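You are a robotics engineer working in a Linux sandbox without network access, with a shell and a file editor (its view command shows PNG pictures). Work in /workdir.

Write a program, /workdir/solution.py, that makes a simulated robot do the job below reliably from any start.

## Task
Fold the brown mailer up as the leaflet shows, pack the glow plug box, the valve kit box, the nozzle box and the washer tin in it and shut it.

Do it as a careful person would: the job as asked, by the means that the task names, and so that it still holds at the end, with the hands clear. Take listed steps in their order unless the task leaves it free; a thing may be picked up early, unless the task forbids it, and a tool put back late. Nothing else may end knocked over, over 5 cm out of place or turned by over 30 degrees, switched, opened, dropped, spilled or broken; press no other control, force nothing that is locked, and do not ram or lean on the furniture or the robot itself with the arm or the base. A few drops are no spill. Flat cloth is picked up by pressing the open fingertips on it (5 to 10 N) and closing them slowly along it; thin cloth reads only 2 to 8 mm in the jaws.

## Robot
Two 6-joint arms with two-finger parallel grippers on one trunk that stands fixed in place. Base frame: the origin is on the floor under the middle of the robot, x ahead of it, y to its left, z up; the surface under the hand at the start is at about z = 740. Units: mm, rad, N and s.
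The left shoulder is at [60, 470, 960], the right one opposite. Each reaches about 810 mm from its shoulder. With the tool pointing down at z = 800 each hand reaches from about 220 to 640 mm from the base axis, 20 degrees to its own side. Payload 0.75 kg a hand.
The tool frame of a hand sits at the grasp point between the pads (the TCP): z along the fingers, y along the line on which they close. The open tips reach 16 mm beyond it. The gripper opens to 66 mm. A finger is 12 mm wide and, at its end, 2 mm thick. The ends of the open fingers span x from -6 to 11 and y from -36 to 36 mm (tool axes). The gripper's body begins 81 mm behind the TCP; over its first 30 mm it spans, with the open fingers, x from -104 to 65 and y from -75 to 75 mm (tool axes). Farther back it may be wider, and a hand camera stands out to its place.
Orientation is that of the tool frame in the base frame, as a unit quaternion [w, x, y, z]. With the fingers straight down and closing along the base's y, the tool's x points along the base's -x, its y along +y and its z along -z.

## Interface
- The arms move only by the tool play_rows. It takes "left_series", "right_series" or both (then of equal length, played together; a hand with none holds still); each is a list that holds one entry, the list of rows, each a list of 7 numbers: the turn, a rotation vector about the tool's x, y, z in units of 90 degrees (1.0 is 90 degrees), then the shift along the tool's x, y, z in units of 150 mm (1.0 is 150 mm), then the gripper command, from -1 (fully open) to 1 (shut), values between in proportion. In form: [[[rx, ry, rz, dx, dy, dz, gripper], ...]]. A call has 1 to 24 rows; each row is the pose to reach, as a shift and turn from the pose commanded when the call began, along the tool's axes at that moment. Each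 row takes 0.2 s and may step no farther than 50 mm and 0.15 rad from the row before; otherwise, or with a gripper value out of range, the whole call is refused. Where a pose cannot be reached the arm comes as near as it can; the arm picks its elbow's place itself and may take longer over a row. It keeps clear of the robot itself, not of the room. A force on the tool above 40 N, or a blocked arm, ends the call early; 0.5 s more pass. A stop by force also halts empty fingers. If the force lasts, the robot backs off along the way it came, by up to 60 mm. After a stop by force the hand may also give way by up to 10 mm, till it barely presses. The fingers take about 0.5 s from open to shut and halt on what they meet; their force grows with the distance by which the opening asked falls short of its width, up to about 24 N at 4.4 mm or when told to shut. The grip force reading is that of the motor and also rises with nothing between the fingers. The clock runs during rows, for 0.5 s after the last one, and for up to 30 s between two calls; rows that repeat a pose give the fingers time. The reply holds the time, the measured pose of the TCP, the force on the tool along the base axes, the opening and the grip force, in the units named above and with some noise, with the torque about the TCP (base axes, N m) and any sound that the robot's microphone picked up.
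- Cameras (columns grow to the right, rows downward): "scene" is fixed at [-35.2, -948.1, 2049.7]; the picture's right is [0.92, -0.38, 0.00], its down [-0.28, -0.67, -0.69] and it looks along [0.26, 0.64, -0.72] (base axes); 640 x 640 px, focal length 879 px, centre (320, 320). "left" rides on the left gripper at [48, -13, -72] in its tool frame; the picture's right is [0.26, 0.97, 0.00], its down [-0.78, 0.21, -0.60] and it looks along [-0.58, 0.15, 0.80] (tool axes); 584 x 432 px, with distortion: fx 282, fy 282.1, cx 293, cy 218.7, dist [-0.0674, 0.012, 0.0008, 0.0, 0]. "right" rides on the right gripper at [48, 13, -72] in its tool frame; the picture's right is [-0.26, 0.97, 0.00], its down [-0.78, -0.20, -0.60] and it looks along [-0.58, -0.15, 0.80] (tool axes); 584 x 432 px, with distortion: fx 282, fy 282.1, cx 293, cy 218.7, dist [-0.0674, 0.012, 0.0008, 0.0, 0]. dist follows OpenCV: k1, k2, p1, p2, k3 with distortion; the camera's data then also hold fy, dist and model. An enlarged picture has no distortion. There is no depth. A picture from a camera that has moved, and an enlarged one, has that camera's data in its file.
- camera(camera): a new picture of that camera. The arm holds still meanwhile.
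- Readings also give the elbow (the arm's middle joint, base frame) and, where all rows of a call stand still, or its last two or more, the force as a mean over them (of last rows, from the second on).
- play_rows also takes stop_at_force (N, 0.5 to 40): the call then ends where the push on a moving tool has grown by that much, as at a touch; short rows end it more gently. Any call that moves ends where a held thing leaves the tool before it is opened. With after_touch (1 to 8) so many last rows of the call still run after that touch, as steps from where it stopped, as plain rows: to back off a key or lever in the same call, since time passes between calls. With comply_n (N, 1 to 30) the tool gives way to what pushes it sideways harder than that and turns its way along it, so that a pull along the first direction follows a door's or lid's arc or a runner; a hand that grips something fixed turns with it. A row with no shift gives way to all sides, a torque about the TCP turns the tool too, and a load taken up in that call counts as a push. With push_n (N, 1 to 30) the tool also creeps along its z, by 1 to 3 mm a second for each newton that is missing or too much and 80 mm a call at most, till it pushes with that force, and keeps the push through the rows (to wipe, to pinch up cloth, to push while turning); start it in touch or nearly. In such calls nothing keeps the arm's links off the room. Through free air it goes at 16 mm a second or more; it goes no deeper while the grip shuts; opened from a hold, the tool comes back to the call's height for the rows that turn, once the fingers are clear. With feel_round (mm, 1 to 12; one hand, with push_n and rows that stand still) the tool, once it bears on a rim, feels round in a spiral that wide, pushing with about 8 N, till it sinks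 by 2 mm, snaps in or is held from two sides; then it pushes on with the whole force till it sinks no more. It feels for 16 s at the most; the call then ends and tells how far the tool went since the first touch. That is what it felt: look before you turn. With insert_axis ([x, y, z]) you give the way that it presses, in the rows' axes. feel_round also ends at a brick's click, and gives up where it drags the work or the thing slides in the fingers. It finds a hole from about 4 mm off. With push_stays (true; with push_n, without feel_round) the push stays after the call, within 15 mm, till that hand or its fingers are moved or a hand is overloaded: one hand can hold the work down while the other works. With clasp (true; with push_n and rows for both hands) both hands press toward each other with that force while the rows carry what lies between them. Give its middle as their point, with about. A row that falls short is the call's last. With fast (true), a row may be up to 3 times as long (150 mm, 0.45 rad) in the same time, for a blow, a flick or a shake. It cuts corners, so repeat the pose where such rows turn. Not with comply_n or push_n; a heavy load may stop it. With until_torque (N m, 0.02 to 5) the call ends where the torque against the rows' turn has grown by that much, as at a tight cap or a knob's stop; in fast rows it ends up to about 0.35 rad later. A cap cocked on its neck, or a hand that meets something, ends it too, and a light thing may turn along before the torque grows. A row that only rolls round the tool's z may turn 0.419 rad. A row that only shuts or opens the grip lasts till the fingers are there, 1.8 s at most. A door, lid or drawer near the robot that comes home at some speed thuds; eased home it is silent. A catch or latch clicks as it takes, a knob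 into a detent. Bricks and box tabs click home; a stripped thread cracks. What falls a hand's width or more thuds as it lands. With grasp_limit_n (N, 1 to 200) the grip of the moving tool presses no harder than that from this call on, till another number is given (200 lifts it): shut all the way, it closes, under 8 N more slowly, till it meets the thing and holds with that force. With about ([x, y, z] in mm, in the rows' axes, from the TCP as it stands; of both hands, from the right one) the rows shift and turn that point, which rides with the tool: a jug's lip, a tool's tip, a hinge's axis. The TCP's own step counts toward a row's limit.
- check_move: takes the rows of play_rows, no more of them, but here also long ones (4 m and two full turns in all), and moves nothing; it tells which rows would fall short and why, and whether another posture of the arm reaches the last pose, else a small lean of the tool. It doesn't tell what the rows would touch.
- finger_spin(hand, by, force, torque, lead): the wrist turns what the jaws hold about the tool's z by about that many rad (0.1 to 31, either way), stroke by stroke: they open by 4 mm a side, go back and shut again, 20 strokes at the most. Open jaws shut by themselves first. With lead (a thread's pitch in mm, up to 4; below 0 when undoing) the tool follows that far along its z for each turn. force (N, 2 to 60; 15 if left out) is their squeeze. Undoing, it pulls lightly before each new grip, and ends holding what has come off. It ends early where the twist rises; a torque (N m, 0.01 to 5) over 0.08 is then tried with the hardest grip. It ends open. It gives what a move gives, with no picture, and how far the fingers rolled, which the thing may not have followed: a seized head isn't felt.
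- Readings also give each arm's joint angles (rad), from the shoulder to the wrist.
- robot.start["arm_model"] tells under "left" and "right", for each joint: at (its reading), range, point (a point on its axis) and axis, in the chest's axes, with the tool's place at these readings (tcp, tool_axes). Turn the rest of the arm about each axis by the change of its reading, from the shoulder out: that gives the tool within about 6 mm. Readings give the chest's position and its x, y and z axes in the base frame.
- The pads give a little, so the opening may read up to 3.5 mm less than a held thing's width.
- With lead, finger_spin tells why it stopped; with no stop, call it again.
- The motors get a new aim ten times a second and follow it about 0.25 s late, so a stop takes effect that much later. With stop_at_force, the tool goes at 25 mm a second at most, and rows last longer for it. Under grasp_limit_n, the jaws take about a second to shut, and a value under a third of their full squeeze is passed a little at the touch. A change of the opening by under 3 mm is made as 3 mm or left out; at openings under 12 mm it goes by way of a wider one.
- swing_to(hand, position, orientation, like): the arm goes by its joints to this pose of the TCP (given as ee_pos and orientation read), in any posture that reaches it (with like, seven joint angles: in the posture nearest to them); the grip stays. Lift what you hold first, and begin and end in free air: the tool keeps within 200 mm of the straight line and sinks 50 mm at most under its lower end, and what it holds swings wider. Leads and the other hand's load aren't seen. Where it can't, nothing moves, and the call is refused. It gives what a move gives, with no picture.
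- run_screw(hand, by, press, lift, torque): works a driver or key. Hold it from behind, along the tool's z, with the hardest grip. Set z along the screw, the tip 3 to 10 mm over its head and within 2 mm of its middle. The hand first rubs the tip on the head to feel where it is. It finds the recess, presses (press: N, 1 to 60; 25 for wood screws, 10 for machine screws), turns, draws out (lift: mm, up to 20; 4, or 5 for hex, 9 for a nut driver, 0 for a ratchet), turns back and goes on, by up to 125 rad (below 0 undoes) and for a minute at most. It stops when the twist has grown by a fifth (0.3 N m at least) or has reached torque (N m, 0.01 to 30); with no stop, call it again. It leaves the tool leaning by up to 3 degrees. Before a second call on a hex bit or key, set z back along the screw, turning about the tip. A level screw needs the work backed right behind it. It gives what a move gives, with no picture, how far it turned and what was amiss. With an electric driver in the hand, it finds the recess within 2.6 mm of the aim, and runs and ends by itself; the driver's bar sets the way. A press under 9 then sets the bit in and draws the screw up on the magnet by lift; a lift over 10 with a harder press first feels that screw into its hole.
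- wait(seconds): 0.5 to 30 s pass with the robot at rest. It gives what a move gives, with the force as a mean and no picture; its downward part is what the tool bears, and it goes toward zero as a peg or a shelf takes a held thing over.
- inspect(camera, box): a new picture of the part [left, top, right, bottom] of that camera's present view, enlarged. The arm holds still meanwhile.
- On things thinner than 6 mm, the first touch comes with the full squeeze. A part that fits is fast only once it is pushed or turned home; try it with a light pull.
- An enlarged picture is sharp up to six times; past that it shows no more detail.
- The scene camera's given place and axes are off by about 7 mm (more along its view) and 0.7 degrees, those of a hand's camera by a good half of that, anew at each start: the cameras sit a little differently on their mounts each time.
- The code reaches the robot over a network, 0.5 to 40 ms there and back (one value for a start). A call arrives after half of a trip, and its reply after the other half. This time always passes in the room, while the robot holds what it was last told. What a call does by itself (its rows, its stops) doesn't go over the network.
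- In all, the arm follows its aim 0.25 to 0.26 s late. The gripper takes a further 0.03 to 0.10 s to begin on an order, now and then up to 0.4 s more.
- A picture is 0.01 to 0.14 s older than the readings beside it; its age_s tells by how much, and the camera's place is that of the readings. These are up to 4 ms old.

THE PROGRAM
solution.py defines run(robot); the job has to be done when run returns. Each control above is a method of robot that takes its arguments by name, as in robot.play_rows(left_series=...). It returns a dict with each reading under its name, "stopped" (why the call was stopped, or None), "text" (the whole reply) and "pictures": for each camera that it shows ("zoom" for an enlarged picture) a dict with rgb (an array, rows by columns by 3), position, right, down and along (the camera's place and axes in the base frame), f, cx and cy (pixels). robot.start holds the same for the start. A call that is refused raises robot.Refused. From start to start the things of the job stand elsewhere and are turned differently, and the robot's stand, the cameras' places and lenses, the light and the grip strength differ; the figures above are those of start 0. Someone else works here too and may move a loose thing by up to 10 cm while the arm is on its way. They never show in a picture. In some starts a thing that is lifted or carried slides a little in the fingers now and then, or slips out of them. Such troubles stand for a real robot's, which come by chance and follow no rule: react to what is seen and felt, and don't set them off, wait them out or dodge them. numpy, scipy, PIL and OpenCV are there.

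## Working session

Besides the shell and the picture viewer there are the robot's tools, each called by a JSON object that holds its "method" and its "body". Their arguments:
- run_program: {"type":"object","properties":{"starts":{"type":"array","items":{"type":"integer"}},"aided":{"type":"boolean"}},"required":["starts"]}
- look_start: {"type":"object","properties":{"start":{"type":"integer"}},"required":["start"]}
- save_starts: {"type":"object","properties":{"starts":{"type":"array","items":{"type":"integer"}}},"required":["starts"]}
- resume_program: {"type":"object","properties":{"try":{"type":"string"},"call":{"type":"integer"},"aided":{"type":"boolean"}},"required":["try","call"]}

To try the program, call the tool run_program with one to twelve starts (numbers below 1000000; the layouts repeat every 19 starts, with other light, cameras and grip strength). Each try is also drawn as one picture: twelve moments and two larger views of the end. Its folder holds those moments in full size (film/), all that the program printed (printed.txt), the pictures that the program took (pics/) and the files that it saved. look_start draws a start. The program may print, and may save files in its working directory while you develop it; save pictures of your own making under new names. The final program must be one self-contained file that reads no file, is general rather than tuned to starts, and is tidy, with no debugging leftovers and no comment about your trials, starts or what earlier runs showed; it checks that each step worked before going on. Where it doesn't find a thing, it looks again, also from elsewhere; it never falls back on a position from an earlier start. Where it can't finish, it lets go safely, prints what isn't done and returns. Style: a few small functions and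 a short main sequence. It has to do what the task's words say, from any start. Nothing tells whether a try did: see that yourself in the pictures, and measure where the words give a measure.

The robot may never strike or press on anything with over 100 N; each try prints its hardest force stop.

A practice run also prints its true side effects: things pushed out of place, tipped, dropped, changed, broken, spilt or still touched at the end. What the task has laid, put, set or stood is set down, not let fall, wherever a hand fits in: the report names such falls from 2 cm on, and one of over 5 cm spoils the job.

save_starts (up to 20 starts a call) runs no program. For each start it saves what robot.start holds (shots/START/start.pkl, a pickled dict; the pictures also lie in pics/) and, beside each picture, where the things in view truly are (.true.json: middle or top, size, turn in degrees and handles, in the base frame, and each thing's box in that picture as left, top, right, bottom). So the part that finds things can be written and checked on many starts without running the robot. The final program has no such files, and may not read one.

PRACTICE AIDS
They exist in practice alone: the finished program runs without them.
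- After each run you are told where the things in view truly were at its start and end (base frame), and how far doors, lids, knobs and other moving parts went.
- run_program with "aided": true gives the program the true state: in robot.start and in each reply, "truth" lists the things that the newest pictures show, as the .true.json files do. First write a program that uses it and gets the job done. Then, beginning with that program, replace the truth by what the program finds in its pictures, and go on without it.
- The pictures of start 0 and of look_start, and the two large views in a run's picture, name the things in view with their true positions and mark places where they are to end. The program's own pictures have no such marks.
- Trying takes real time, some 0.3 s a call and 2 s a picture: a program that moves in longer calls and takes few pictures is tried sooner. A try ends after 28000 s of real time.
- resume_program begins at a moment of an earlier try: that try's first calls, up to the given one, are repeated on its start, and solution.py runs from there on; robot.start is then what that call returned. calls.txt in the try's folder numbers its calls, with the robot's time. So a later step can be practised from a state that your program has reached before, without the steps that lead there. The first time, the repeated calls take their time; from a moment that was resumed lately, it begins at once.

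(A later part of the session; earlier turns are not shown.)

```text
truly, at the end (base frame, mm): brown mailer right wall top middle [354.0, 302.0, 800.0], turned to 85.7 degrees (shut 90.0, open 0.0); brown mailer right outer wall middle [353.0, 305.0, 771.0], turned to 89.5 degrees (shut 90.0, open 0.0); orange t-shirt middle [308.0, 609.0, 783.0], its own corners (two of the hem, then the upper outer ends) [[192.0, 585.0, 749.0], [343.0, 633.0, 745.0], [235.0, 476.0, 756.0], [216.0, 672.0, 749.0]], the middle of its top edge [449.0, 565.0, 746.0], 14% lying open; brown mailer right inner wall middle [355.0, 298.0, 772.0], turned to 93.5 degrees (shut 90.0, open 0.0); laundry tray middle [317.0, 603.0, 762.0], turned -78.0 degrees; brown mailer lid middle [377.0, 215.0, 797.0], turned to 91.2 degrees (shut 90.0, open 0.0); blue cloth middle [464.0, -326.0, 758.0], its own corners [[575.0, -272.0, 751.0], [548.0, -357.0, 741.0], [366.0, -330.0, 741.0], [452.0, -236.0, 748.0]], 26% lying open; brown mailer back wall middle [326.0, 201.0, 771.0], turned to 91.3 degrees (shut 90.0, open 0.0); brown mailer front wall middle [430.0, 229.0, 770.0], turned to 89.1 degrees (shut 90.0, open 0.0); brown mailer tuck flap middle [427.0, 228.0, 769.0], turned to 88.4 degrees (shut 90.0, open 0.0); brown mailer left wall top middle [400.0, 128.0, 799.0], turned to 94.2 degrees (shut 90.0, open 0.0); brown mailer left lid wing middle [398.0, 136.0, 776.0], turned to 90.6 degrees (shut 90.0, open 0.0); brown mailer left inner wall middle [399.0, 131.0, 771.0], turned to 85.1 degrees (shut 90.0, open 0.0); brown mailer left outer wall middle [401.0, 124.0, 771.0], turned to 89.5 degrees (shut 90.0, open 0.0)
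truly, parts that move: brown mailer front wall turns from 90 (shut) to 0 (open) degrees: 0 at the start, 0 to 146.7 on the way, 89.1 at the end; brown mailer right outer wall turns from 90 (shut) to 0 (open) degrees: -0 at the start, -2.2 to 90.6 on the way, 89.5 at the end; brown mailer back wall turns from 90 (shut) to 0 (open) degrees: -0 at the start, -0 to 140.5 on the way, 91.3 at the end; brown mailer right front ear turns from 90 (shut) to 0 (open) degrees: -0 at the start, -23.9 to 159 on the way, 89.5 at the end; brown mailer right wall top turns from 90 (shut) to 0 (open) degrees: 0 at the start, -0.8 to 97 on the way, 85.7 at the end; brown mailer right back ear turns from 90 (shut) to 0 (open) degrees: 0 at the start, -9.1 to 155.9 on the way, 89.5 at the end; brown mailer left outer wall turns from 90 (shut) to 0 (open) degrees: -0 at the start, -0.1 to 90.7 on the way, 89.5 at the end; brown mailer left front ear turns from 90 (shut) to 0 (open) degrees: -0 at the start, -23.9 to 154.4 on the way, 89.5 at the end

start 125: the program ran to its end; ended at 1640 s after 668 calls; force stops 0; side effects: none; picture: runs/107_start125/film.png
truly, at the start (base frame, mm): brown mailer middle [353.0, 149.0, 741.0], turned -78.0 degrees; glow plug box middle [563.0, -163.0, 762.0], turned -78.0 degrees; brown mailer inside top [357.0, 150.0, 743.0], turned -78.0 degrees; valve kit box middle [495.0, -143.0, 761.0], turned -78.0 degrees; nozzle box middle [379.0, -152.0, 762.0], turned -84.0 degrees; washer tin middle [441.0, -224.0, 761.0], turned -81.0 degrees; brown mailer front wall middle [272.0, 132.0, 741.0], turned to 0.0 degrees (shut 90.0, open 0.0); brown mailer back wall middle [434.0, 166.0, 741.0], turned to -0.0 degrees (shut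 90.0, open 0.0); brown mailer right front ear middle [297.0, 21.0, 741.0], turned to -0.0 degrees (shut 90.0, open 0.0); brown mailer right outer wall middle [378.0, 29.0, 741.0], turned to -0.0 degrees (shut 90.0, open 0.0); brown mailer left front ear middle [250.0, 243.0, 741.0], turned to -0.0 degrees (shut 90.0, open 0.0); brown mailer left outer wall middle [328.0, 269.0, 741.0], turned to -0.0 degrees (shut 90.0, open 0.0); brown mailer right wall top middle [385.0, -3.0, 741.0], turned to 0.0 degrees (shut 90.0, open 0.0); brown mailer right inner wall middle [392.0, -34.0, 741.0], turned to 0.0 degrees (shut 90.0, open 0.0); brown mailer right back ear middle [456.0, 55.0, 741.0], turned to 0.0 degrees (shut 90.0, open 0.0); brown mailer left wall top middle [321.0, 300.0, 741.0], turned to 0.0 degrees (shut 90.0, open 0.0)
truly, at the end (base frame, mm): brown mailer middle [350.0, 177.0, 741.0], turned 104.0 degrees; orange t-shirt middle [338.0, 540.0, 783.0], its own corners (two of the hem, then the upper outer ends) [[220.0, 524.0, 749.0], [374.0, 561.0, 745.0], [255.0, 412.0, 756.0], [250.0, 609.0, 749.0]], the middle of its top edge [474.0, 486.0, 746.0], 14% lying open; brown mailer right lid wing middle [333.0, 256.0, 815.0], turned to 93.1 degrees (shut 90.0, open 0.0); brown mailer right wall top middle [329.0, 265.0, 800.0], turned to 86.5 degrees (shut 90.0, open 0.0); laundry tray middle [346.0, 533.0, 762.0], turned -82.0 degrees; blue cloth middle [428.0, -404.0, 758.0], its own corners [[543.0, -357.0, 751.0], [510.0, -441.0, 741.0], [330.0, -401.0, 741.0], [422.0, -313.0, 748.0]], 26% lying open; brown mailer right outer wall middle [328.0, 268.0, 771.0], turned to 89.5 degrees (shut 90.0, open 0.0); brown mailer tuck flap middle [404.0,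 191.0, 859.0], turned to 46.3 degrees (shut 90.0, open 0.0); brown mailer lid middle [339.0, 175.0, 831.0], turned to 51.2 degrees (shut 90.0, open 0.0); brown mailer front wall middle [402.0, 190.0, 770.0], turned to 90.9 degrees (shut 90.0, open 0.0); brown mailer back wall middle [298.0, 165.0, 771.0], turned to 91.3 degrees (shut 90.0, open 0.0); brown mailer left lid wing middle [372.0, 98.0, 815.0], turned to 89.4 degrees (shut 90.0, open 0.0); spares board middle [472.0, -177.0, 746.0], turned -81.0 degrees; brown mailer left wall top middle [372.0, 90.0, 799.0], turned to 94.8 degrees (shut 90.0, open 0.0); brown mailer left inner wall middle [371.0, 93.0, 770.0], turned to 84.5 degrees (shut 90.0, open 0.0)
truly, parts that move: brown mailer front wall turns from 90 (shut) to 0 (open) degrees: 0 at the start, 0 to 142.6 on the way, 90.9 at the end; brown mailer back wall turns from 90 (shut) to 0 (open) degrees: -0 at the start, -0 to 136.6 on the way, 91.3 at the end; brown mailer right front ear turns from 90 (shut) to 0 (open) degrees: -0 at the start, -12.9 to 157.7 on the way, 89.5 at the end; brown mailer right outer wall turns from 90 (shut) to 0 (open) degrees: -0 at the start, -2.5 to 90.6 on the way, 89.5 at the end; brown mailer left front ear turns from 90 (shut) to 0 (open) degrees: -0 at the start, -12.9 to 164.8 on the way, 89.5 at the end; brown mailer left outer wall turns from 90 (shut) to 0 (open) degrees: -0 at the start, -1.1 to 90.5 on the way, 89.6 at the end; brown mailer right wall top turns from 90 (shut) to 0 (open) degrees: 0 at the start, -2.1 to 98.7 on the way, 86.5 at the end; brown mailer right inner wall turns from 90 (shut) to 0 (open) degrees: 0 at the start, 0 to 98.6 on the way, 92.7 at the end
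Not done: shut the lid. The reason: there is no place where the hands can do it.
```

```bash
cd /workdir/dev; ls; wc -l base.py see.py job.py plan.py fold.py sides.py items.py pack.py lid.py place.py main.py dbg.py m20.py; cat mk.sh; cat lg.sh
```

```text
S0.pkl
a2.py
a3.py
a4.py
a5.py
a6.py
bak10
bak11
bak9
base.py
dbg.py
e1.py
e10.py
e11.py
e12.py
e13.py
e2.py
e3.py
e4.py
e5.py
e6.py
e7.py
e8.py
e9.py
e_.py
fake.py
fk.sh
fold.py
g1.py
g2.py
g3.py
items.py
job.py
kin0.py
l2.sh
l3.sh
layouts.txt
lg.sh
lib0.py
lid.py
lp.py
lv.py
m1.py
m10.py
m11.py
m12.py
m13.py
m14.py
m15.py
m16.py
m17.py
m2.py
m20.py
m21.py
m22.py
m23.py
m24.py
m25.py
m3.py
m4.py
m5.py
m6.py
m7.py
m8.py
m9.py
main.py
maps.py
maps2.py
mk.sh
mont.py
off.py
old_fold.py
ov.py
pack.py
place.py
plan.py
pm.py
reh.py
s1.py
s10.py
s11.py
s12.py
s13.py
s2.py
s3.py
s4.py
s5.py
s6.py
s7.py
s8.py
s9.py
see.py
sides.py
sub.py
sw.py
t1.py
t10.py
t2.py
t3.py
t4.py
t5.py
t6.py
t62.py
t7.py
t8.py
t9.py
v1.py
v2.py
v3.py
v4.py
v5.py
vis0.py
  204 base.py
  275 see.py
  194 job.py
  135 plan.py
  294 fold.py
  112 sides.py
   59 items.py
  147 pack.py
   99 lid.py
  126 place.py
   44 main.py
  136 dbg.py
    6 m20.py
 1831 total
#!/bin/bash
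# mk.sh main.py [run mark]...
cd /workdir/dev; cat base.py see.py job.py plan.py fold.py sides.py items.py pack.py lid.py place.py main.py dbg.py $1 > /workdir/solution.py; shift
[ -n "$1" ] && echo "STATES = []" >> /workdir/solution.py
while [ -n "$1" ]; do d=$(ls -d /workdir/runs/$1* | head -1); python3 -c "
import json; s=json.load(open('$d/mark_$2.json')); s['id']='$1 $2'; open('/workdir/solution.py','a').write('\nSTATES.append(%r)\n'%s); print('$(basename $d)', s['n'])"; shift 2; done
python3 -m py_compile /workdir/solution.py; rm -rf /workdir/__pycache__
#!/bin/bash
# lg.sh run_start width [from-pattern]
d=$(ls -d /workdir/runs/${1:-*} | tail -1); sed -E 's/ +/ /g; s/\[ /[/g; s/\.0([ ,)])/\1/g; s/\. / /g; s/([0-9]\.[0-9]{2})[0-9]+/\1/g; s/\[Failed\(.*//' $d/log.txt | sed -n "/${3:-.}/,\$p" | cut -c1-${2:-150}
```

```bash
cd /workdir/dev; ./lg.sh 107_start111 190 | head -120
```

```text
 #1 x=375 y=136 z=741 yaw=2 nox=348 noy=-215 noz=762 vax=465 vay=-211 vaz=761 glx=531 gly=-235 glz=762 wax=406 way=-289 waz=761
cal 0.92 [385.2 137.2 740 ] 3.2 0.1 [-0.5 17.6 -2.6 -35.2 -21.9 -14.7]
cal 0.89 [389 138.6 740 ] 1.9 1.4 [3.4 40.3 -48.9 -50.7 13.1 11.5]
cal 0.88 [384.6 133.2 740 ] 1.3 1.7 [0.3 19.5 -20.1 -57.4 10 22.3]
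cal 0.92 [381.6 130.5 740 ] 1.6 2.4 [0.6 9.1 -4 -52.1 6.1 14.8]
cal 0.89 [380.8 131.1 740 ] 1.6 2.5 [1.4 8.4 -2.3 -50.2 5.9 13.9]
cal 0.88 [381.7 131.6 740 ] 1.3 2.2 [1.1 11.1 -7.1 -50.6 8.4 17.3]
cal 0.77 [380.4 130.7 740 ] 1.4 4.5 [1.5 7.5 -1.4 -48.6 7.1 15.3]
lens [-5.3 -1.4 -0.5]
cal 0.91 [364.6 125.4 740 ] 0.1 0.3 [-8.9 -9 -16.1 -32.2 59.4 25.5]
cal 0.87 [380 134.5 740 ] 6.1 7.1 [0.2 -48.9 38.7 -60.4 -15 133.1]
cal 0.92 [366.1 134.8 740 ] 1.2 17.4 [24.9 -40.6 18.5 -40 16.5 69.3]
cal 0.9 [381.1 137.6 740 ] 4.6 8.7 [-3.9 -48.8 30.8 -42.9 1.3 101.7]
cal 0.86 [380.2 139.3 740 ] 3.9 12.2 [-2.6 -44.2 26.4 -38.3 4.9 88.9]
cal 0.83 [375.7 133.9 740 ] 3.2 12.4 [9.4 -45.2 26.9 -39.1 3.2 87.5]
cal 0.84 [374 132.5 740 ] 2.8 10.3 [15.6 -38.2 20.7 -40.1 4.5 85.3]
lens [2.9 -1.2 1.2]
offset [-6.4 1.8 0 ]
== mark s0 33 40.3
choose 0.79 [50, 7, 90, 0, 0]
@33
go [0 0.] 0 17
look 0.97 73 [-5 0.4 -2 ] 0.2
 #37 x=378
landed -4.3 [-11.4 7.5 29.7]
landed -2 [-6.3 3.4 33.8]
 TXT 40 51.1 ['stopped in row 3 (left hand): the force on the tool passed its limit at 46 N (the readings are from after the stop); the commanded pose is now the measured one'] stopped in ro
FAILED the left hand was stopped in row 3 (left hand): the force on the tool passed its limit at 46 N (the readings are from after the stop); the commanded pose is now the measured one
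@43
go [0 0.] 0 16
@45
go [0 0.] 0 3
@47
go [0 0.] 0 13
look 0.87 240 [2.6 -6.9 2.7] -0.2
choose 0.81 [50, 7, 90, 0, 0]
@49
go [0 0.] 0 15
look 0.82 60 [-1.8 5.9 -2.4] -0.2
 #53 y=133
landed -4.9 [-10.9 7.1 30.3]
 #54 y=136
landed -2.2 [-3.3 0.9 30.9]
landed -0.3 [-8.2 4.5 32 ]
 TXT 58 78.7 ['stopped in row 3 (left hand): the force on the tool passed its limit at 45 N (the readings are from after the stop); the commanded pose is now the measured one'] stopped in ro
FAILED the left hand was stopped in row 3 (left hand): the force on the tool passed its limit at 45 N (the readings are from after the stop); the commanded pose is now the measured one
@61
go [0 0.] 0 16
@63
go [0 0.] 0 11
look 0.91 262 [5.8 -2.7 -0.3] 0.4
choose 0.82 [50, 7, 90, 0, 0]
@65
go [0 0.] 0 16
look 0.96 71 [-5 4.9 0.2] 0.2
landed -4 [-6.8 4.6 30.7]
landed -2.9 [-5.1 3.5 32.7]
landed -3 [-3.2 2.3 34.1]
 TXT 75 104 ['stopped in row 2 (left hand): the force on the tool passed its limit at 47 N (the readings are from after the stop); the commanded pose is now the measured one'] stopped in row
FAILED the left hand was stopped in row 2 (left hand): the force on the tool passed its limit at 47 N (the readings are from after the stop); the commanded pose is now the measured one
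@78
go [0 0.] 0 16
@80
go [0 0.] 0 11
look 0.9 258 [6.6 -4.9 -0.3] -0.2
choose 0.83 [50, 7, 90, 0, 0]
@82
go [0 0.] 0 16
look 0.96 71 [-4.9 4.6 0.2] 0.1
landed -3.9 [-5.6 5 29.8]
landed -2.1 [-4.9 3.6 33.9]
 TXT 90 126.9 ['stopped in row 2 (left hand): the force on the tool passed its limit at 44 N (the readings are from after the stop); the commanded pose is now the measured one'] stopped in r
FAILED the left hand was stopped in row 2 (left hand): the force on the tool passed its limit at 44 N (the readings are from after the stop); the commanded pose is now the measured one
@93
go [0 0.] 0 16
```

```bash
cd /workdir/dev; cat base.py job.py
```

```text
import re
from contextlib import suppress
from copy import copy
from itertools import count, product

import cv2
import numpy as np
from scipy import ndimage
from scipy.optimize import least_squares
from scipy.spatial.distance import cdist
from scipy.spatial.transform import Rotation, Slerp

TABLE, BOARD = 740.0, 752.0
TIP = np.array([3.0, 0.0, 15.5])
UP = np.array([0.0, 0.0, 1.0])
REST = np.array([300.0, 440.0, 1020.0])
FINGER = np.array([[x, y, z] for z, xs, ys in ((0, (-6, 6), (0, 2.5)), (-70, (-28, 28), (0, 26))) for x in xs for y in ys], float)
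DOWN = np.diag([-1.0, 1.0, -1.0])
GIVE = np.array([10.0, 3.35, 3.0, 15.0, 12.0, 70.0]) * 1e-3


class Failed(Exception):
    """A step that could not be done."""


def vec(*a):
    return np.array(a, float)


def turn(v):
    return Rotation.from_rotvec(v).as_matrix()


def rotvec(R):
    return Rotation.from_matrix(R).as_rotvec()


def Rz(deg):
    c, s = np.cos(np.radians(deg)), np.sin(np.radians(deg))
    return np.array([[c, -s, 0], [s, c, 0], [0, 0, 1]])


def Rx(deg):
    return Rz(deg)[[2, 0, 1]][:, [2, 0, 1]]


def Ry(deg):
    return Rz(deg)[[1, 2, 0]][:, [1, 2, 0]]


def cross(a, b):
    return a[..., [1, 2, 0]] * b[..., [2, 0, 1]] - a[..., [2, 0, 1]] * b[..., [1, 2, 0]]


class Arm:
    """One arm. Poses are those of the point between the fingertips, corrected by the joints' zero errors."""

    def __init__(self, name, start):
        model, six = start["arm_model"][name], [0, 1, 3, 4, 5, 6]
        chest = vec(*start["chest position"])
        self.name, self.side = name, 1 if name == "left" else -1
        self.q0, self.limits = np.array(model["at"])[six], np.array(model["range"])[six]
        self.points, axes = np.array(model["point"])[six] + chest, np.array(model["axis"], float)[six]
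        self.axes = axes / np.linalg.norm(axes, axis=1)[:, None]
        self.R0 = Rotation.from_matrix(np.array(model["tool_axes"]).T).as_matrix()
        self.p0 = np.array(model["tcp"]) + chest + self.R0 @ TIP
        self.zero, self.offset, self.taken_from = np.zeros(6), np.zeros(3), ()
        tip, _, _, (_, shoulder, elbow, _, wrist, _) = self.chain(np.zeros(6))
        upper = elbow - shoulder
        self.wrist, self.links = tip - wrist, (np.linalg.norm(upper), np.linalg.norm(wrist - elbow), np.arctan2(upper[0], upper[2]))
        self.read(start)
        self.resync()
        view = View(start["pictures"][name])
        self.mount = self.lens = (self.R0.T @ (view.p - self.p0), self.R0.T @ view.R)

    def read(self, reply):
        R = Rotation.from_quat(np.roll(reply[self.name + "_orientation"], -1)).as_matrix()
        self.reply, self.tcp, self.opening = reply, (vec(*reply[self.name + "_ee_pos"]), R), reply[self.name + "_opening"]
        self.force = vec(*reply.get(self.name + "_mean force", reply[self.name + "_wrist_force"]))
        self.raw = self.solve(self.tcp[0] + R @ TIP + self.offset, R, np.delete(reply[self.name + "_joint angles"], 2))[0]

    def resync(self):
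        self.aim, self.load, self.gap, self.lean = self.q, np.zeros(3), self.opening, np.zeros(6)
        self.cmd = self.order(self.aim, self.load)

    @property
    def q(self):
        return self.raw + self.zero

    @property
    def pose(self):
        return self.chain(self.q)[:2]

    def chain(self, q):
        """Tip position, tool axes, joint axes and joint points."""
        R, t, axes, points = np.eye(3), np.zeros(3), [], []
        for E, axis, point in zip(turn(self.axes * (q - self.q0)[:, None]), self.axes, self.points):
            axes.append(R @ axis)
            points.append(R @ point + t)
            t, R = t + R @ (point - E @ point), R @ E
        return R @ self.p0 + t + self.offset, R @ self.R0, np.array(axes), np.array(points) + self.offset

    def eye(self, q):
        """Place and axes of the hand's camera."""
        p, R = self.chain(q)[:2]
        return p + R @ self.lens[0], R @ self.lens[1]

    def solve(self, p, R, q=None):
        """Joint angles for a pose or for many, with the wrist bent as in q, and the least room (rad) that they leave."""
        (x, y, z), (upper, fore, crook) = (p - R @ self.wrist - self.points[1] - self.offset).T, self.links
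        bend, s = (x * x + y * y + z * z - upper ** 2 - fore ** 2) / (2 * upper * fore), 1 if q is None or q[4] >= 0 else -1
        bearing, elbow = np.arctan2(y, x), np.arccos(np.clip(bend, -1, 1))
        rise = np.arctan2(np.hypot(x, y), z) - np.arctan2(fore * np.sin(elbow), upper + fore * np.cos(elbow))
        M = (turn(np.multiply.outer(-rise - elbow, (0, 1, 0))) @ turn(np.multiply.outer(-bearing, UP)) @ R).T
        q = vec(-self.side * bearing, rise - crook, elbow + crook, -self.side * np.arctan2(s * M[2, 1], s * M[2, 0]),
                s * np.arccos(np.clip(M[2, 2], -1, 1)), -self.side * np.arctan2(s * M[1, 2], -s * M[0, 2])).T
        low, high = self.limits.T + self.zero
        return q, np.minimum(np.minimum(q - low, high - q).min(-1), elbow - 0.2 + np.minimum(0, 1 - bend))

    def order(self, q, load):
        """The TCP pose to command so that the sagging, sticking joints end at q and press with load."""
        p, R, axes, points = self.chain(q)
        weight = lambda at, kg: -9.81e-3 * kg * cross(axes, at - points)[:, 2]
        torque = (weight((points[1] + points[2]) / 2, 0.8) * vec(0, 1, 0, 0, 0, 0)
                  + weight((points[2] + points[4]) / 2, 0.75) * vec(0, 1, 1, 0, 0, 0)
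                  + weight(p - R @ vec(13, 0, 130), 0.9) - cross(axes, p - points) @ load / 1000)
        sag = GIVE * torque + vec(0, -0.0037, 0, 0, -0.001, 0)
        friction = vec(4.6, 3 + 1.25 * abs(torque[1]), 7.6, 2, 2, 5) * 1e-3
        p, R = self.chain(q - self.zero - sag + friction * self.lean)[:2]
        return p - R @ TIP - self.offset, R


class Rig:
    """Both arms and the calls that move them."""

    def __init__(self, robot):
        self.robot, self.heard = robot, ""
        self.left, self.right = self.arms = [Arm(name, robot.start) for name in ("left", "right")]

    def other(self, arm):
        return self.right if arm is self.left else self.left

    def take(self, reply):
        for arm in self.arms:
            arm.read(reply)
        self.heard += reply["text"]
        return reply

    def trace(self, arm, ways, step, q=None):
        """Joint angles, opening and load for each row along waypoints (position, axes, opening, load)."""
        q = arm.aim if q is None else q
        (p, R), gap, load, rows = arm.chain(q)[:2], arm.gap, arm.load, []
        for way in ways:
            p1, R1, gap1, load1 = [b if a is None else a for a, b in zip((*way, *[None] * 4), (p, R, gap, load))]
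            d = rotvec(R.T @ R1)
            n = int(max(1, np.ceil(np.linalg.norm(p1 - p) / step), np.ceil(np.linalg.norm(d) / min(0.11, step / 90)),
                        np.ceil(np.linalg.norm(load1 - load) / 8)))
            for f in np.arange(1, n + 1) / n:
                before, (q, room) = q, arm.solve(p + (p1 - p) * f, R @ turn(d * f), q)
                if room < 0.03 or np.abs(q - before).max() > 0.8:
                    raise Failed(f"the {arm.name} hand cannot reach {np.round(p1)}")
                rows.append((q, gap + (gap1 - gap) * f, load + (load1 - load) * f))
            p, R, gap, load = p1, R1, gap1, load1
        return rows

    def play(self, arm, rows, **options):
        """Runs rows of joint angles, opening and load. A stop resets the commanded pose of both hands, which is then set anew."""
        other = self.other(arm)
        while rows:
            (p0, R0), out, orders = arm.cmd, [], []
            for q, arm.gap, arm.load in rows[:24]:
                arm.lean, arm.aim = np.clip(arm.lean + (q - arm.aim) / 0.002, -1, 1), q
                p, R = arm.cmd = arm.order(q, arm.load)
                orders.append((q, arm.gap, arm.load, arm.cmd))
                out.append(np.r_[rotvec(R0.T @ R) / (np.pi / 2), R0.T @ (p - p0) / 150, np.clip(1 - arm.gap / 33, -1, 1)].tolist())
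            reply = self.take(self.robot.play_rows(**{arm.name + "_series": [out]}, **options))
            let_slip = re.search(r"row (\d+).*left the tool", reply["stopped"] or "")
            if let_slip:
                press = [(other.aim, other.gap, other.load * share) for share in (0.3, 0.6, 0.8, 0.8, 0.8) if other.load.any()]
                self.swing(other, other.aim)
                self.play(other, press)
                self.swing(arm, rows[int(let_slip[1]) - 1][0])
            elif reply["stopped"]:
                self.swing(other, other.aim)
                arm.resync()
                raise Failed(f"the {arm.name} hand was {reply['stopped']}")
            elif short := re.search(r"out of reach.*?row (\d+)", reply["text"]):
                arm.aim, arm.gap, arm.load, arm.cmd = orders[int(short[1]) - 1]
                raise Failed(f"the {arm.name} hand fell short")
            rows = rows[int(let_slip[1]) - 1 if let_slip else 24:]

    def move(self, arm, *ways, step=30, rest=0, **options):
        rows = self.trace(arm, ways, step)
        self.play(arm, rows + rows[-1:] * rest, **options)

    def wait(self, seconds):
        self.take(self.robot.wait(seconds=seconds))

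    def swing(self, arm, q):
        """Goes straight to joint angles. Unlike rows, this sets the commanded pose outright."""
        arm.lean, arm.aim, arm.load = np.sign(q - arm.q), q, np.zeros(3)
        p, R = arm.cmd = arm.order(q, arm.load)
        self.take(self.robot.swing_to(hand=arm.name, position=p.tolist(), like=np.insert(q, 2, 0).tolist(),
                                      orientation=np.roll(Rotation.from_matrix(R).as_quat(), 1).tolist()))


def hand(lean=0.0, toward=0.0, spin=0.0):
    """Tool axes: the body leans toward a bearing and, unleaned, the camera's side faces the bearing spin."""
    return turn(Rz(toward) @ vec(0, np.radians(lean), 0)) @ Rz(spin + 180) @ DOWN


class Job(Rig):
    """The robot with what it knows of the mailer, the table and the things still to be packed."""

    real = True

    def __init__(self, robot):
        super().__init__(robot)
        self.mailer, self.bench, self.arm, self.locked, self.costs = None, None, self.left, [], []
        self.things, self.vacated, self.held, self.sides = [Thing(*row) for row in THINGS], [], None, count(0, 140)

    def picture(self, arm):
        view = View(self.robot.camera(camera=arm.name)["pictures"][arm.name])
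        R = view.R @ arm.mount[1].T
        arm.raw = arm.solve(view.p - R @ arm.mount[0] + arm.offset, R, arm.raw)[0]
        view.p, view.R = arm.eye(arm.q)
        view.hide_fingers(*arm.pose, arm.opening, *arm.taken_from[2:])
        return view

    def station(self, arm, target, R, distance):
        """The tip's place from which the camera has the target a little above the middle of its picture."""
        return target - R @ (arm.mount[0] + distance * arm.mount[1] @ vec(0, -0.17, 0.985))


class Rehearsal(Job):
    """A copy of the job in which the arms move in thought alone."""

    real = False

    def __init__(self, job, mailer):
        vars(self).update(vars(job), arms=[copy(arm) for arm in job.arms], mailer=mailer.bent({}), locked=list(job.locked), costs=[0],
                          things=[copy(thing) for thing in job.things], vacated=list(job.vacated))
        self.arm, self.left, self.right = self.arms[0], *self.arms

    def play(self, arm, rows, **options):
        arm.aim, arm.gap, arm.load = rows[-1]
        arm.raw, arm.opening, self.heard = arm.aim - arm.zero, max(arm.gap, 2), "click"

    def swing(self, arm, q):
        self.play(arm, [(q, 66, np.zeros(3))])

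    def wait(self, seconds):
        pass


def park(job, arm):
    q = arm.solve(REST * (1, arm.side, 1), hand(0, 0, 180))[0]
    if np.abs(q - arm.aim).max() > 0.02:
        if job.bench:
            go(job, arm, q)
        job.swing(arm, q)


def find_mailer(job):
    for arm in job.arms:
        park(job, arm)
    for _ in range(3):
        view = View(job.robot.camera(camera="scene")["pictures"]["scene"])
        rough = search(view, Mailer(None, None), (420, 100), 400, np.arange(-180, 180, 4.0))
        mailer, quality = fit(view, rough, {}, (8, 5, 3, 2), (30, 30, 0.1, 0.012, 0.012, 0.1))
        if quality > 0.2:
            job.mailer = Mailer(mailer.p, Rz(mailer.bearing))
            return
    raise Failed("the flat mailer was not found")


def solve_zeros(arm, sights, first):
    """Fits the joints' zero errors and the mailer's place to the sights."""
    def model(x):
        return Mailer(first.p + vec(*x[6:8], 0) * 50, Rz(x[8] * 10) @ first.R, first.angles)

    def misses(x):
        mailer, out = model(x), [x]
        for raw, p, R in sights:
            p1, R1 = arm.eye(raw + x[:6] * 0.05)
            out += [(p1 + R1 @ p - mailer.at(50, 0)) / 0.8, rotvec(R1 @ R @ mailer.R.T) / 0.004]
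        return np.concatenate(out)

    x = least_squares(misses, np.zeros(9), loss="soft_l1", f_scale=2).x
    arm.zero = x[:6] * 0.05
    return model(x), np.abs(misses(x)[9:]).max()


def outlooks(job, arm, number):
    """Joint angles from which the hand's camera sees the blank, as unlike each other as they can be."""
    found, target = [], job.mailer.at(50, 0)
    for lean, toward, spin, distance in product((0, 20, 38), range(0, 360, 45), range(0, 360, 20), (290, 380)):
        R = hand(lean, toward, spin)
        p = job.station(arm, target, R, distance)
        (q, room), body = arm.solve(p, R), p + BODY @ R.T
        if room > 0.15 and q[4] > 0.3 and p[2] > TABLE + 125 and 230 < body[:, 0].min() and body[:, 0].max() < target[0] + 170:
            found.append((q, distance))
    chosen = []
    while found and len(chosen) < number:
        chosen.append(max(found, key=lambda f: min([np.linalg.norm(f[0] - q) for q in chosen or [arm.q]]) / f[1])[0])
    return sorted(chosen, key=lambda q: q[5])


def calibrate(job, arm):
    """Learns the arm's errors from pictures of the flat blank taken in several postures."""
    sights, views = [], []
    for q in outlooks(job, arm, 7):
        job.swing(arm, q)
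        view = job.picture(arm)
        views.append((view, arm.raw))
        rough = search(view, job.mailer, job.mailer.p, 140, job.mailer.bearing + np.arange(-12, 13, 1.5))
        for reaches in ((24, 16, 10, 6, 4, 3, 2), (40, 30, 24, 16, 10, 6, 4, 3, 2)):
            seen, quality = fit(view, rough, {}, reaches, (20, 20, 15, 0.06, 0.06, 0.06))
            overlay(view, seen, '%03d' % job.robot.n)
            if quality > QMIN[0]:
                sights.append((arm.raw, view.R.T @ (seen.at(50, 0) - view.p), view.R.T @ seen.R))
                if len(sights) > 2:
                    fit_lens(arm, [v.picture for v, _ in views])
                job.mailer, worst = solve_zeros(arm, sights, job.mailer)
                log('cal', round(quality, 2), job.mailer.p, round(job.mailer.bearing, 1), round(worst, 1), arm.zero*1000)
                break
        else: log('miss', round(quality, 2))
    arm.aim = arm.q
    park(job, arm); log('lens', arm.lens[0] - arm.mount[0])
    if arm.lens is arm.mount or len(sights) < 3 or worst > 12:
        raise Failed(f"the {arm.name} hand's camera could not make out the flat mailer")
    for view, raw in views:
        view.p, view.R = arm.eye(raw + arm.zero)
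    return [view for view, _ in views]


def off_stand(P):
    return np.maximum(P[..., 0] - 190, np.minimum(P[..., 2] - TABLE - 120, P[..., 0] - 110))


class Bench:
    """A map of the table round the flat blank: its near edge, how far each spot is from other things, and how high these may be."""

    def __init__(self, views, mailer):
        self.corner, seen, green, wood = mailer.p[:2] - 500, 1e-3, 0, 0
        for view in views:
            uv, middle = view.chart(mailer.p, 500, 4), view.chart(mailer.p, 50, 4)
            card = np.median(sample(view.rgb, middle)[sample(view.free, middle) > 0.99], 0)
            (r, g, b), free = np.log(sample(view.rgb, uv) / card + 1e-3).transpose(2, 0, 1), sample(view.free, uv) > 0.99
            seen = seen + free
            green = green + (free & (np.abs(g - r - 0.45) < 0.2) & (np.abs(b - g) < 0.15) & (g > -1.2))
            wood = wood + (free & (np.abs(g - r) < 0.12) & (np.abs(b - g) < 0.13) & (np.abs(g + 0.3) < 0.45))
        blank, green = np.zeros(seen.shape, "u1"), ndimage.binary_opening(green / seen > 0.5)
        for _, _, _, outline in PANELS.values():
            cv2.fillConvexPoly(blank, np.round([(mailer.at(*p)[:2] - self.corner)[::-1] / 4 for p in outline]).astype("i4"), 1)
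        near = ndimage.distance_transform_edt(1 - blank)
        bare = largest(ndimage.binary_fill_holes(ndimage.binary_closing(green | (blank > 0), iterations=3)))
        spots = np.argwhere(bare & green) * 4 + self.corner
        self.inward = min((Rz(a)[:2, 0] for a in np.arange(-40, 40, 0.5)), key=lambda n: np.ptp(np.percentile(spots @ n, [0.3, 4])))
        self.edge = np.percentile(spots @ self.inward, 0.3)
        depth = self.support(np.indices(bare.shape).transpose(1, 2, 0) * 4 + self.corner)
        things = ndimage.binary_opening(~bare & (depth > 8), iterations=2)
        self.clear = 4 * (ndimage.distance_transform_edt(~things) - ndimage.distance_transform_edt(things))
        self.board = largest(ndimage.binary_opening(things & (wood / seen > 0.5) & (near < 40) & (depth < 300), iterations=2))
        self.height = np.where(ndimage.distance_transform_edt(~self.board) < 25, np.clip(-1.5 * self.clear, 12, 34), np.clip(25 - 1.3 * self.clear, 42, 110))

    def support(self, P):
        """How far in from the table's near edge points lie."""
        return P[..., :2] @ self.inward - self.edge

    def read(self, grid, P):
        i = np.round((P[..., :2] - self.corner) / 4).astype(int).clip(0, len(grid) - 1)
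        return grid[i[..., 0], i[..., 1]]

    def level(self, p):
        """Notes that nothing higher than the board lies round a place."""
        near = np.linalg.norm(np.indices(self.height.shape).transpose(1, 2, 0) * 4 + self.corner - p[:2], axis=2) < 110
        self.height[near] = 12

    def aside(self, P):
        """How far points lie from the things on the table and the robot's stand."""
        return np.minimum(off_stand(P), np.maximum(self.read(self.clear, P), P[..., 2] - TABLE - self.read(self.height, P)))

    def headroom(self, P):
        return np.minimum(P[..., 2] - TABLE, self.aside(P))


def get_ready(job):
    """Finds the blank, learns both arms' errors and maps the table."""
    find_mailer(job)
    views, place = calibrate(job, job.right), job.mailer.p
    more = calibrate(job, job.left)
    if np.linalg.norm(job.mailer.p - place) > 55:
        raise Failed("the two hands do not see the mailer in the same place")
    job.right.offset = job.mailer.p - place; log('offset', job.right.offset)
    for view in views:
        view.p = view.p + job.right.offset
    job.bench = Bench(views + more, job.mailer)
```

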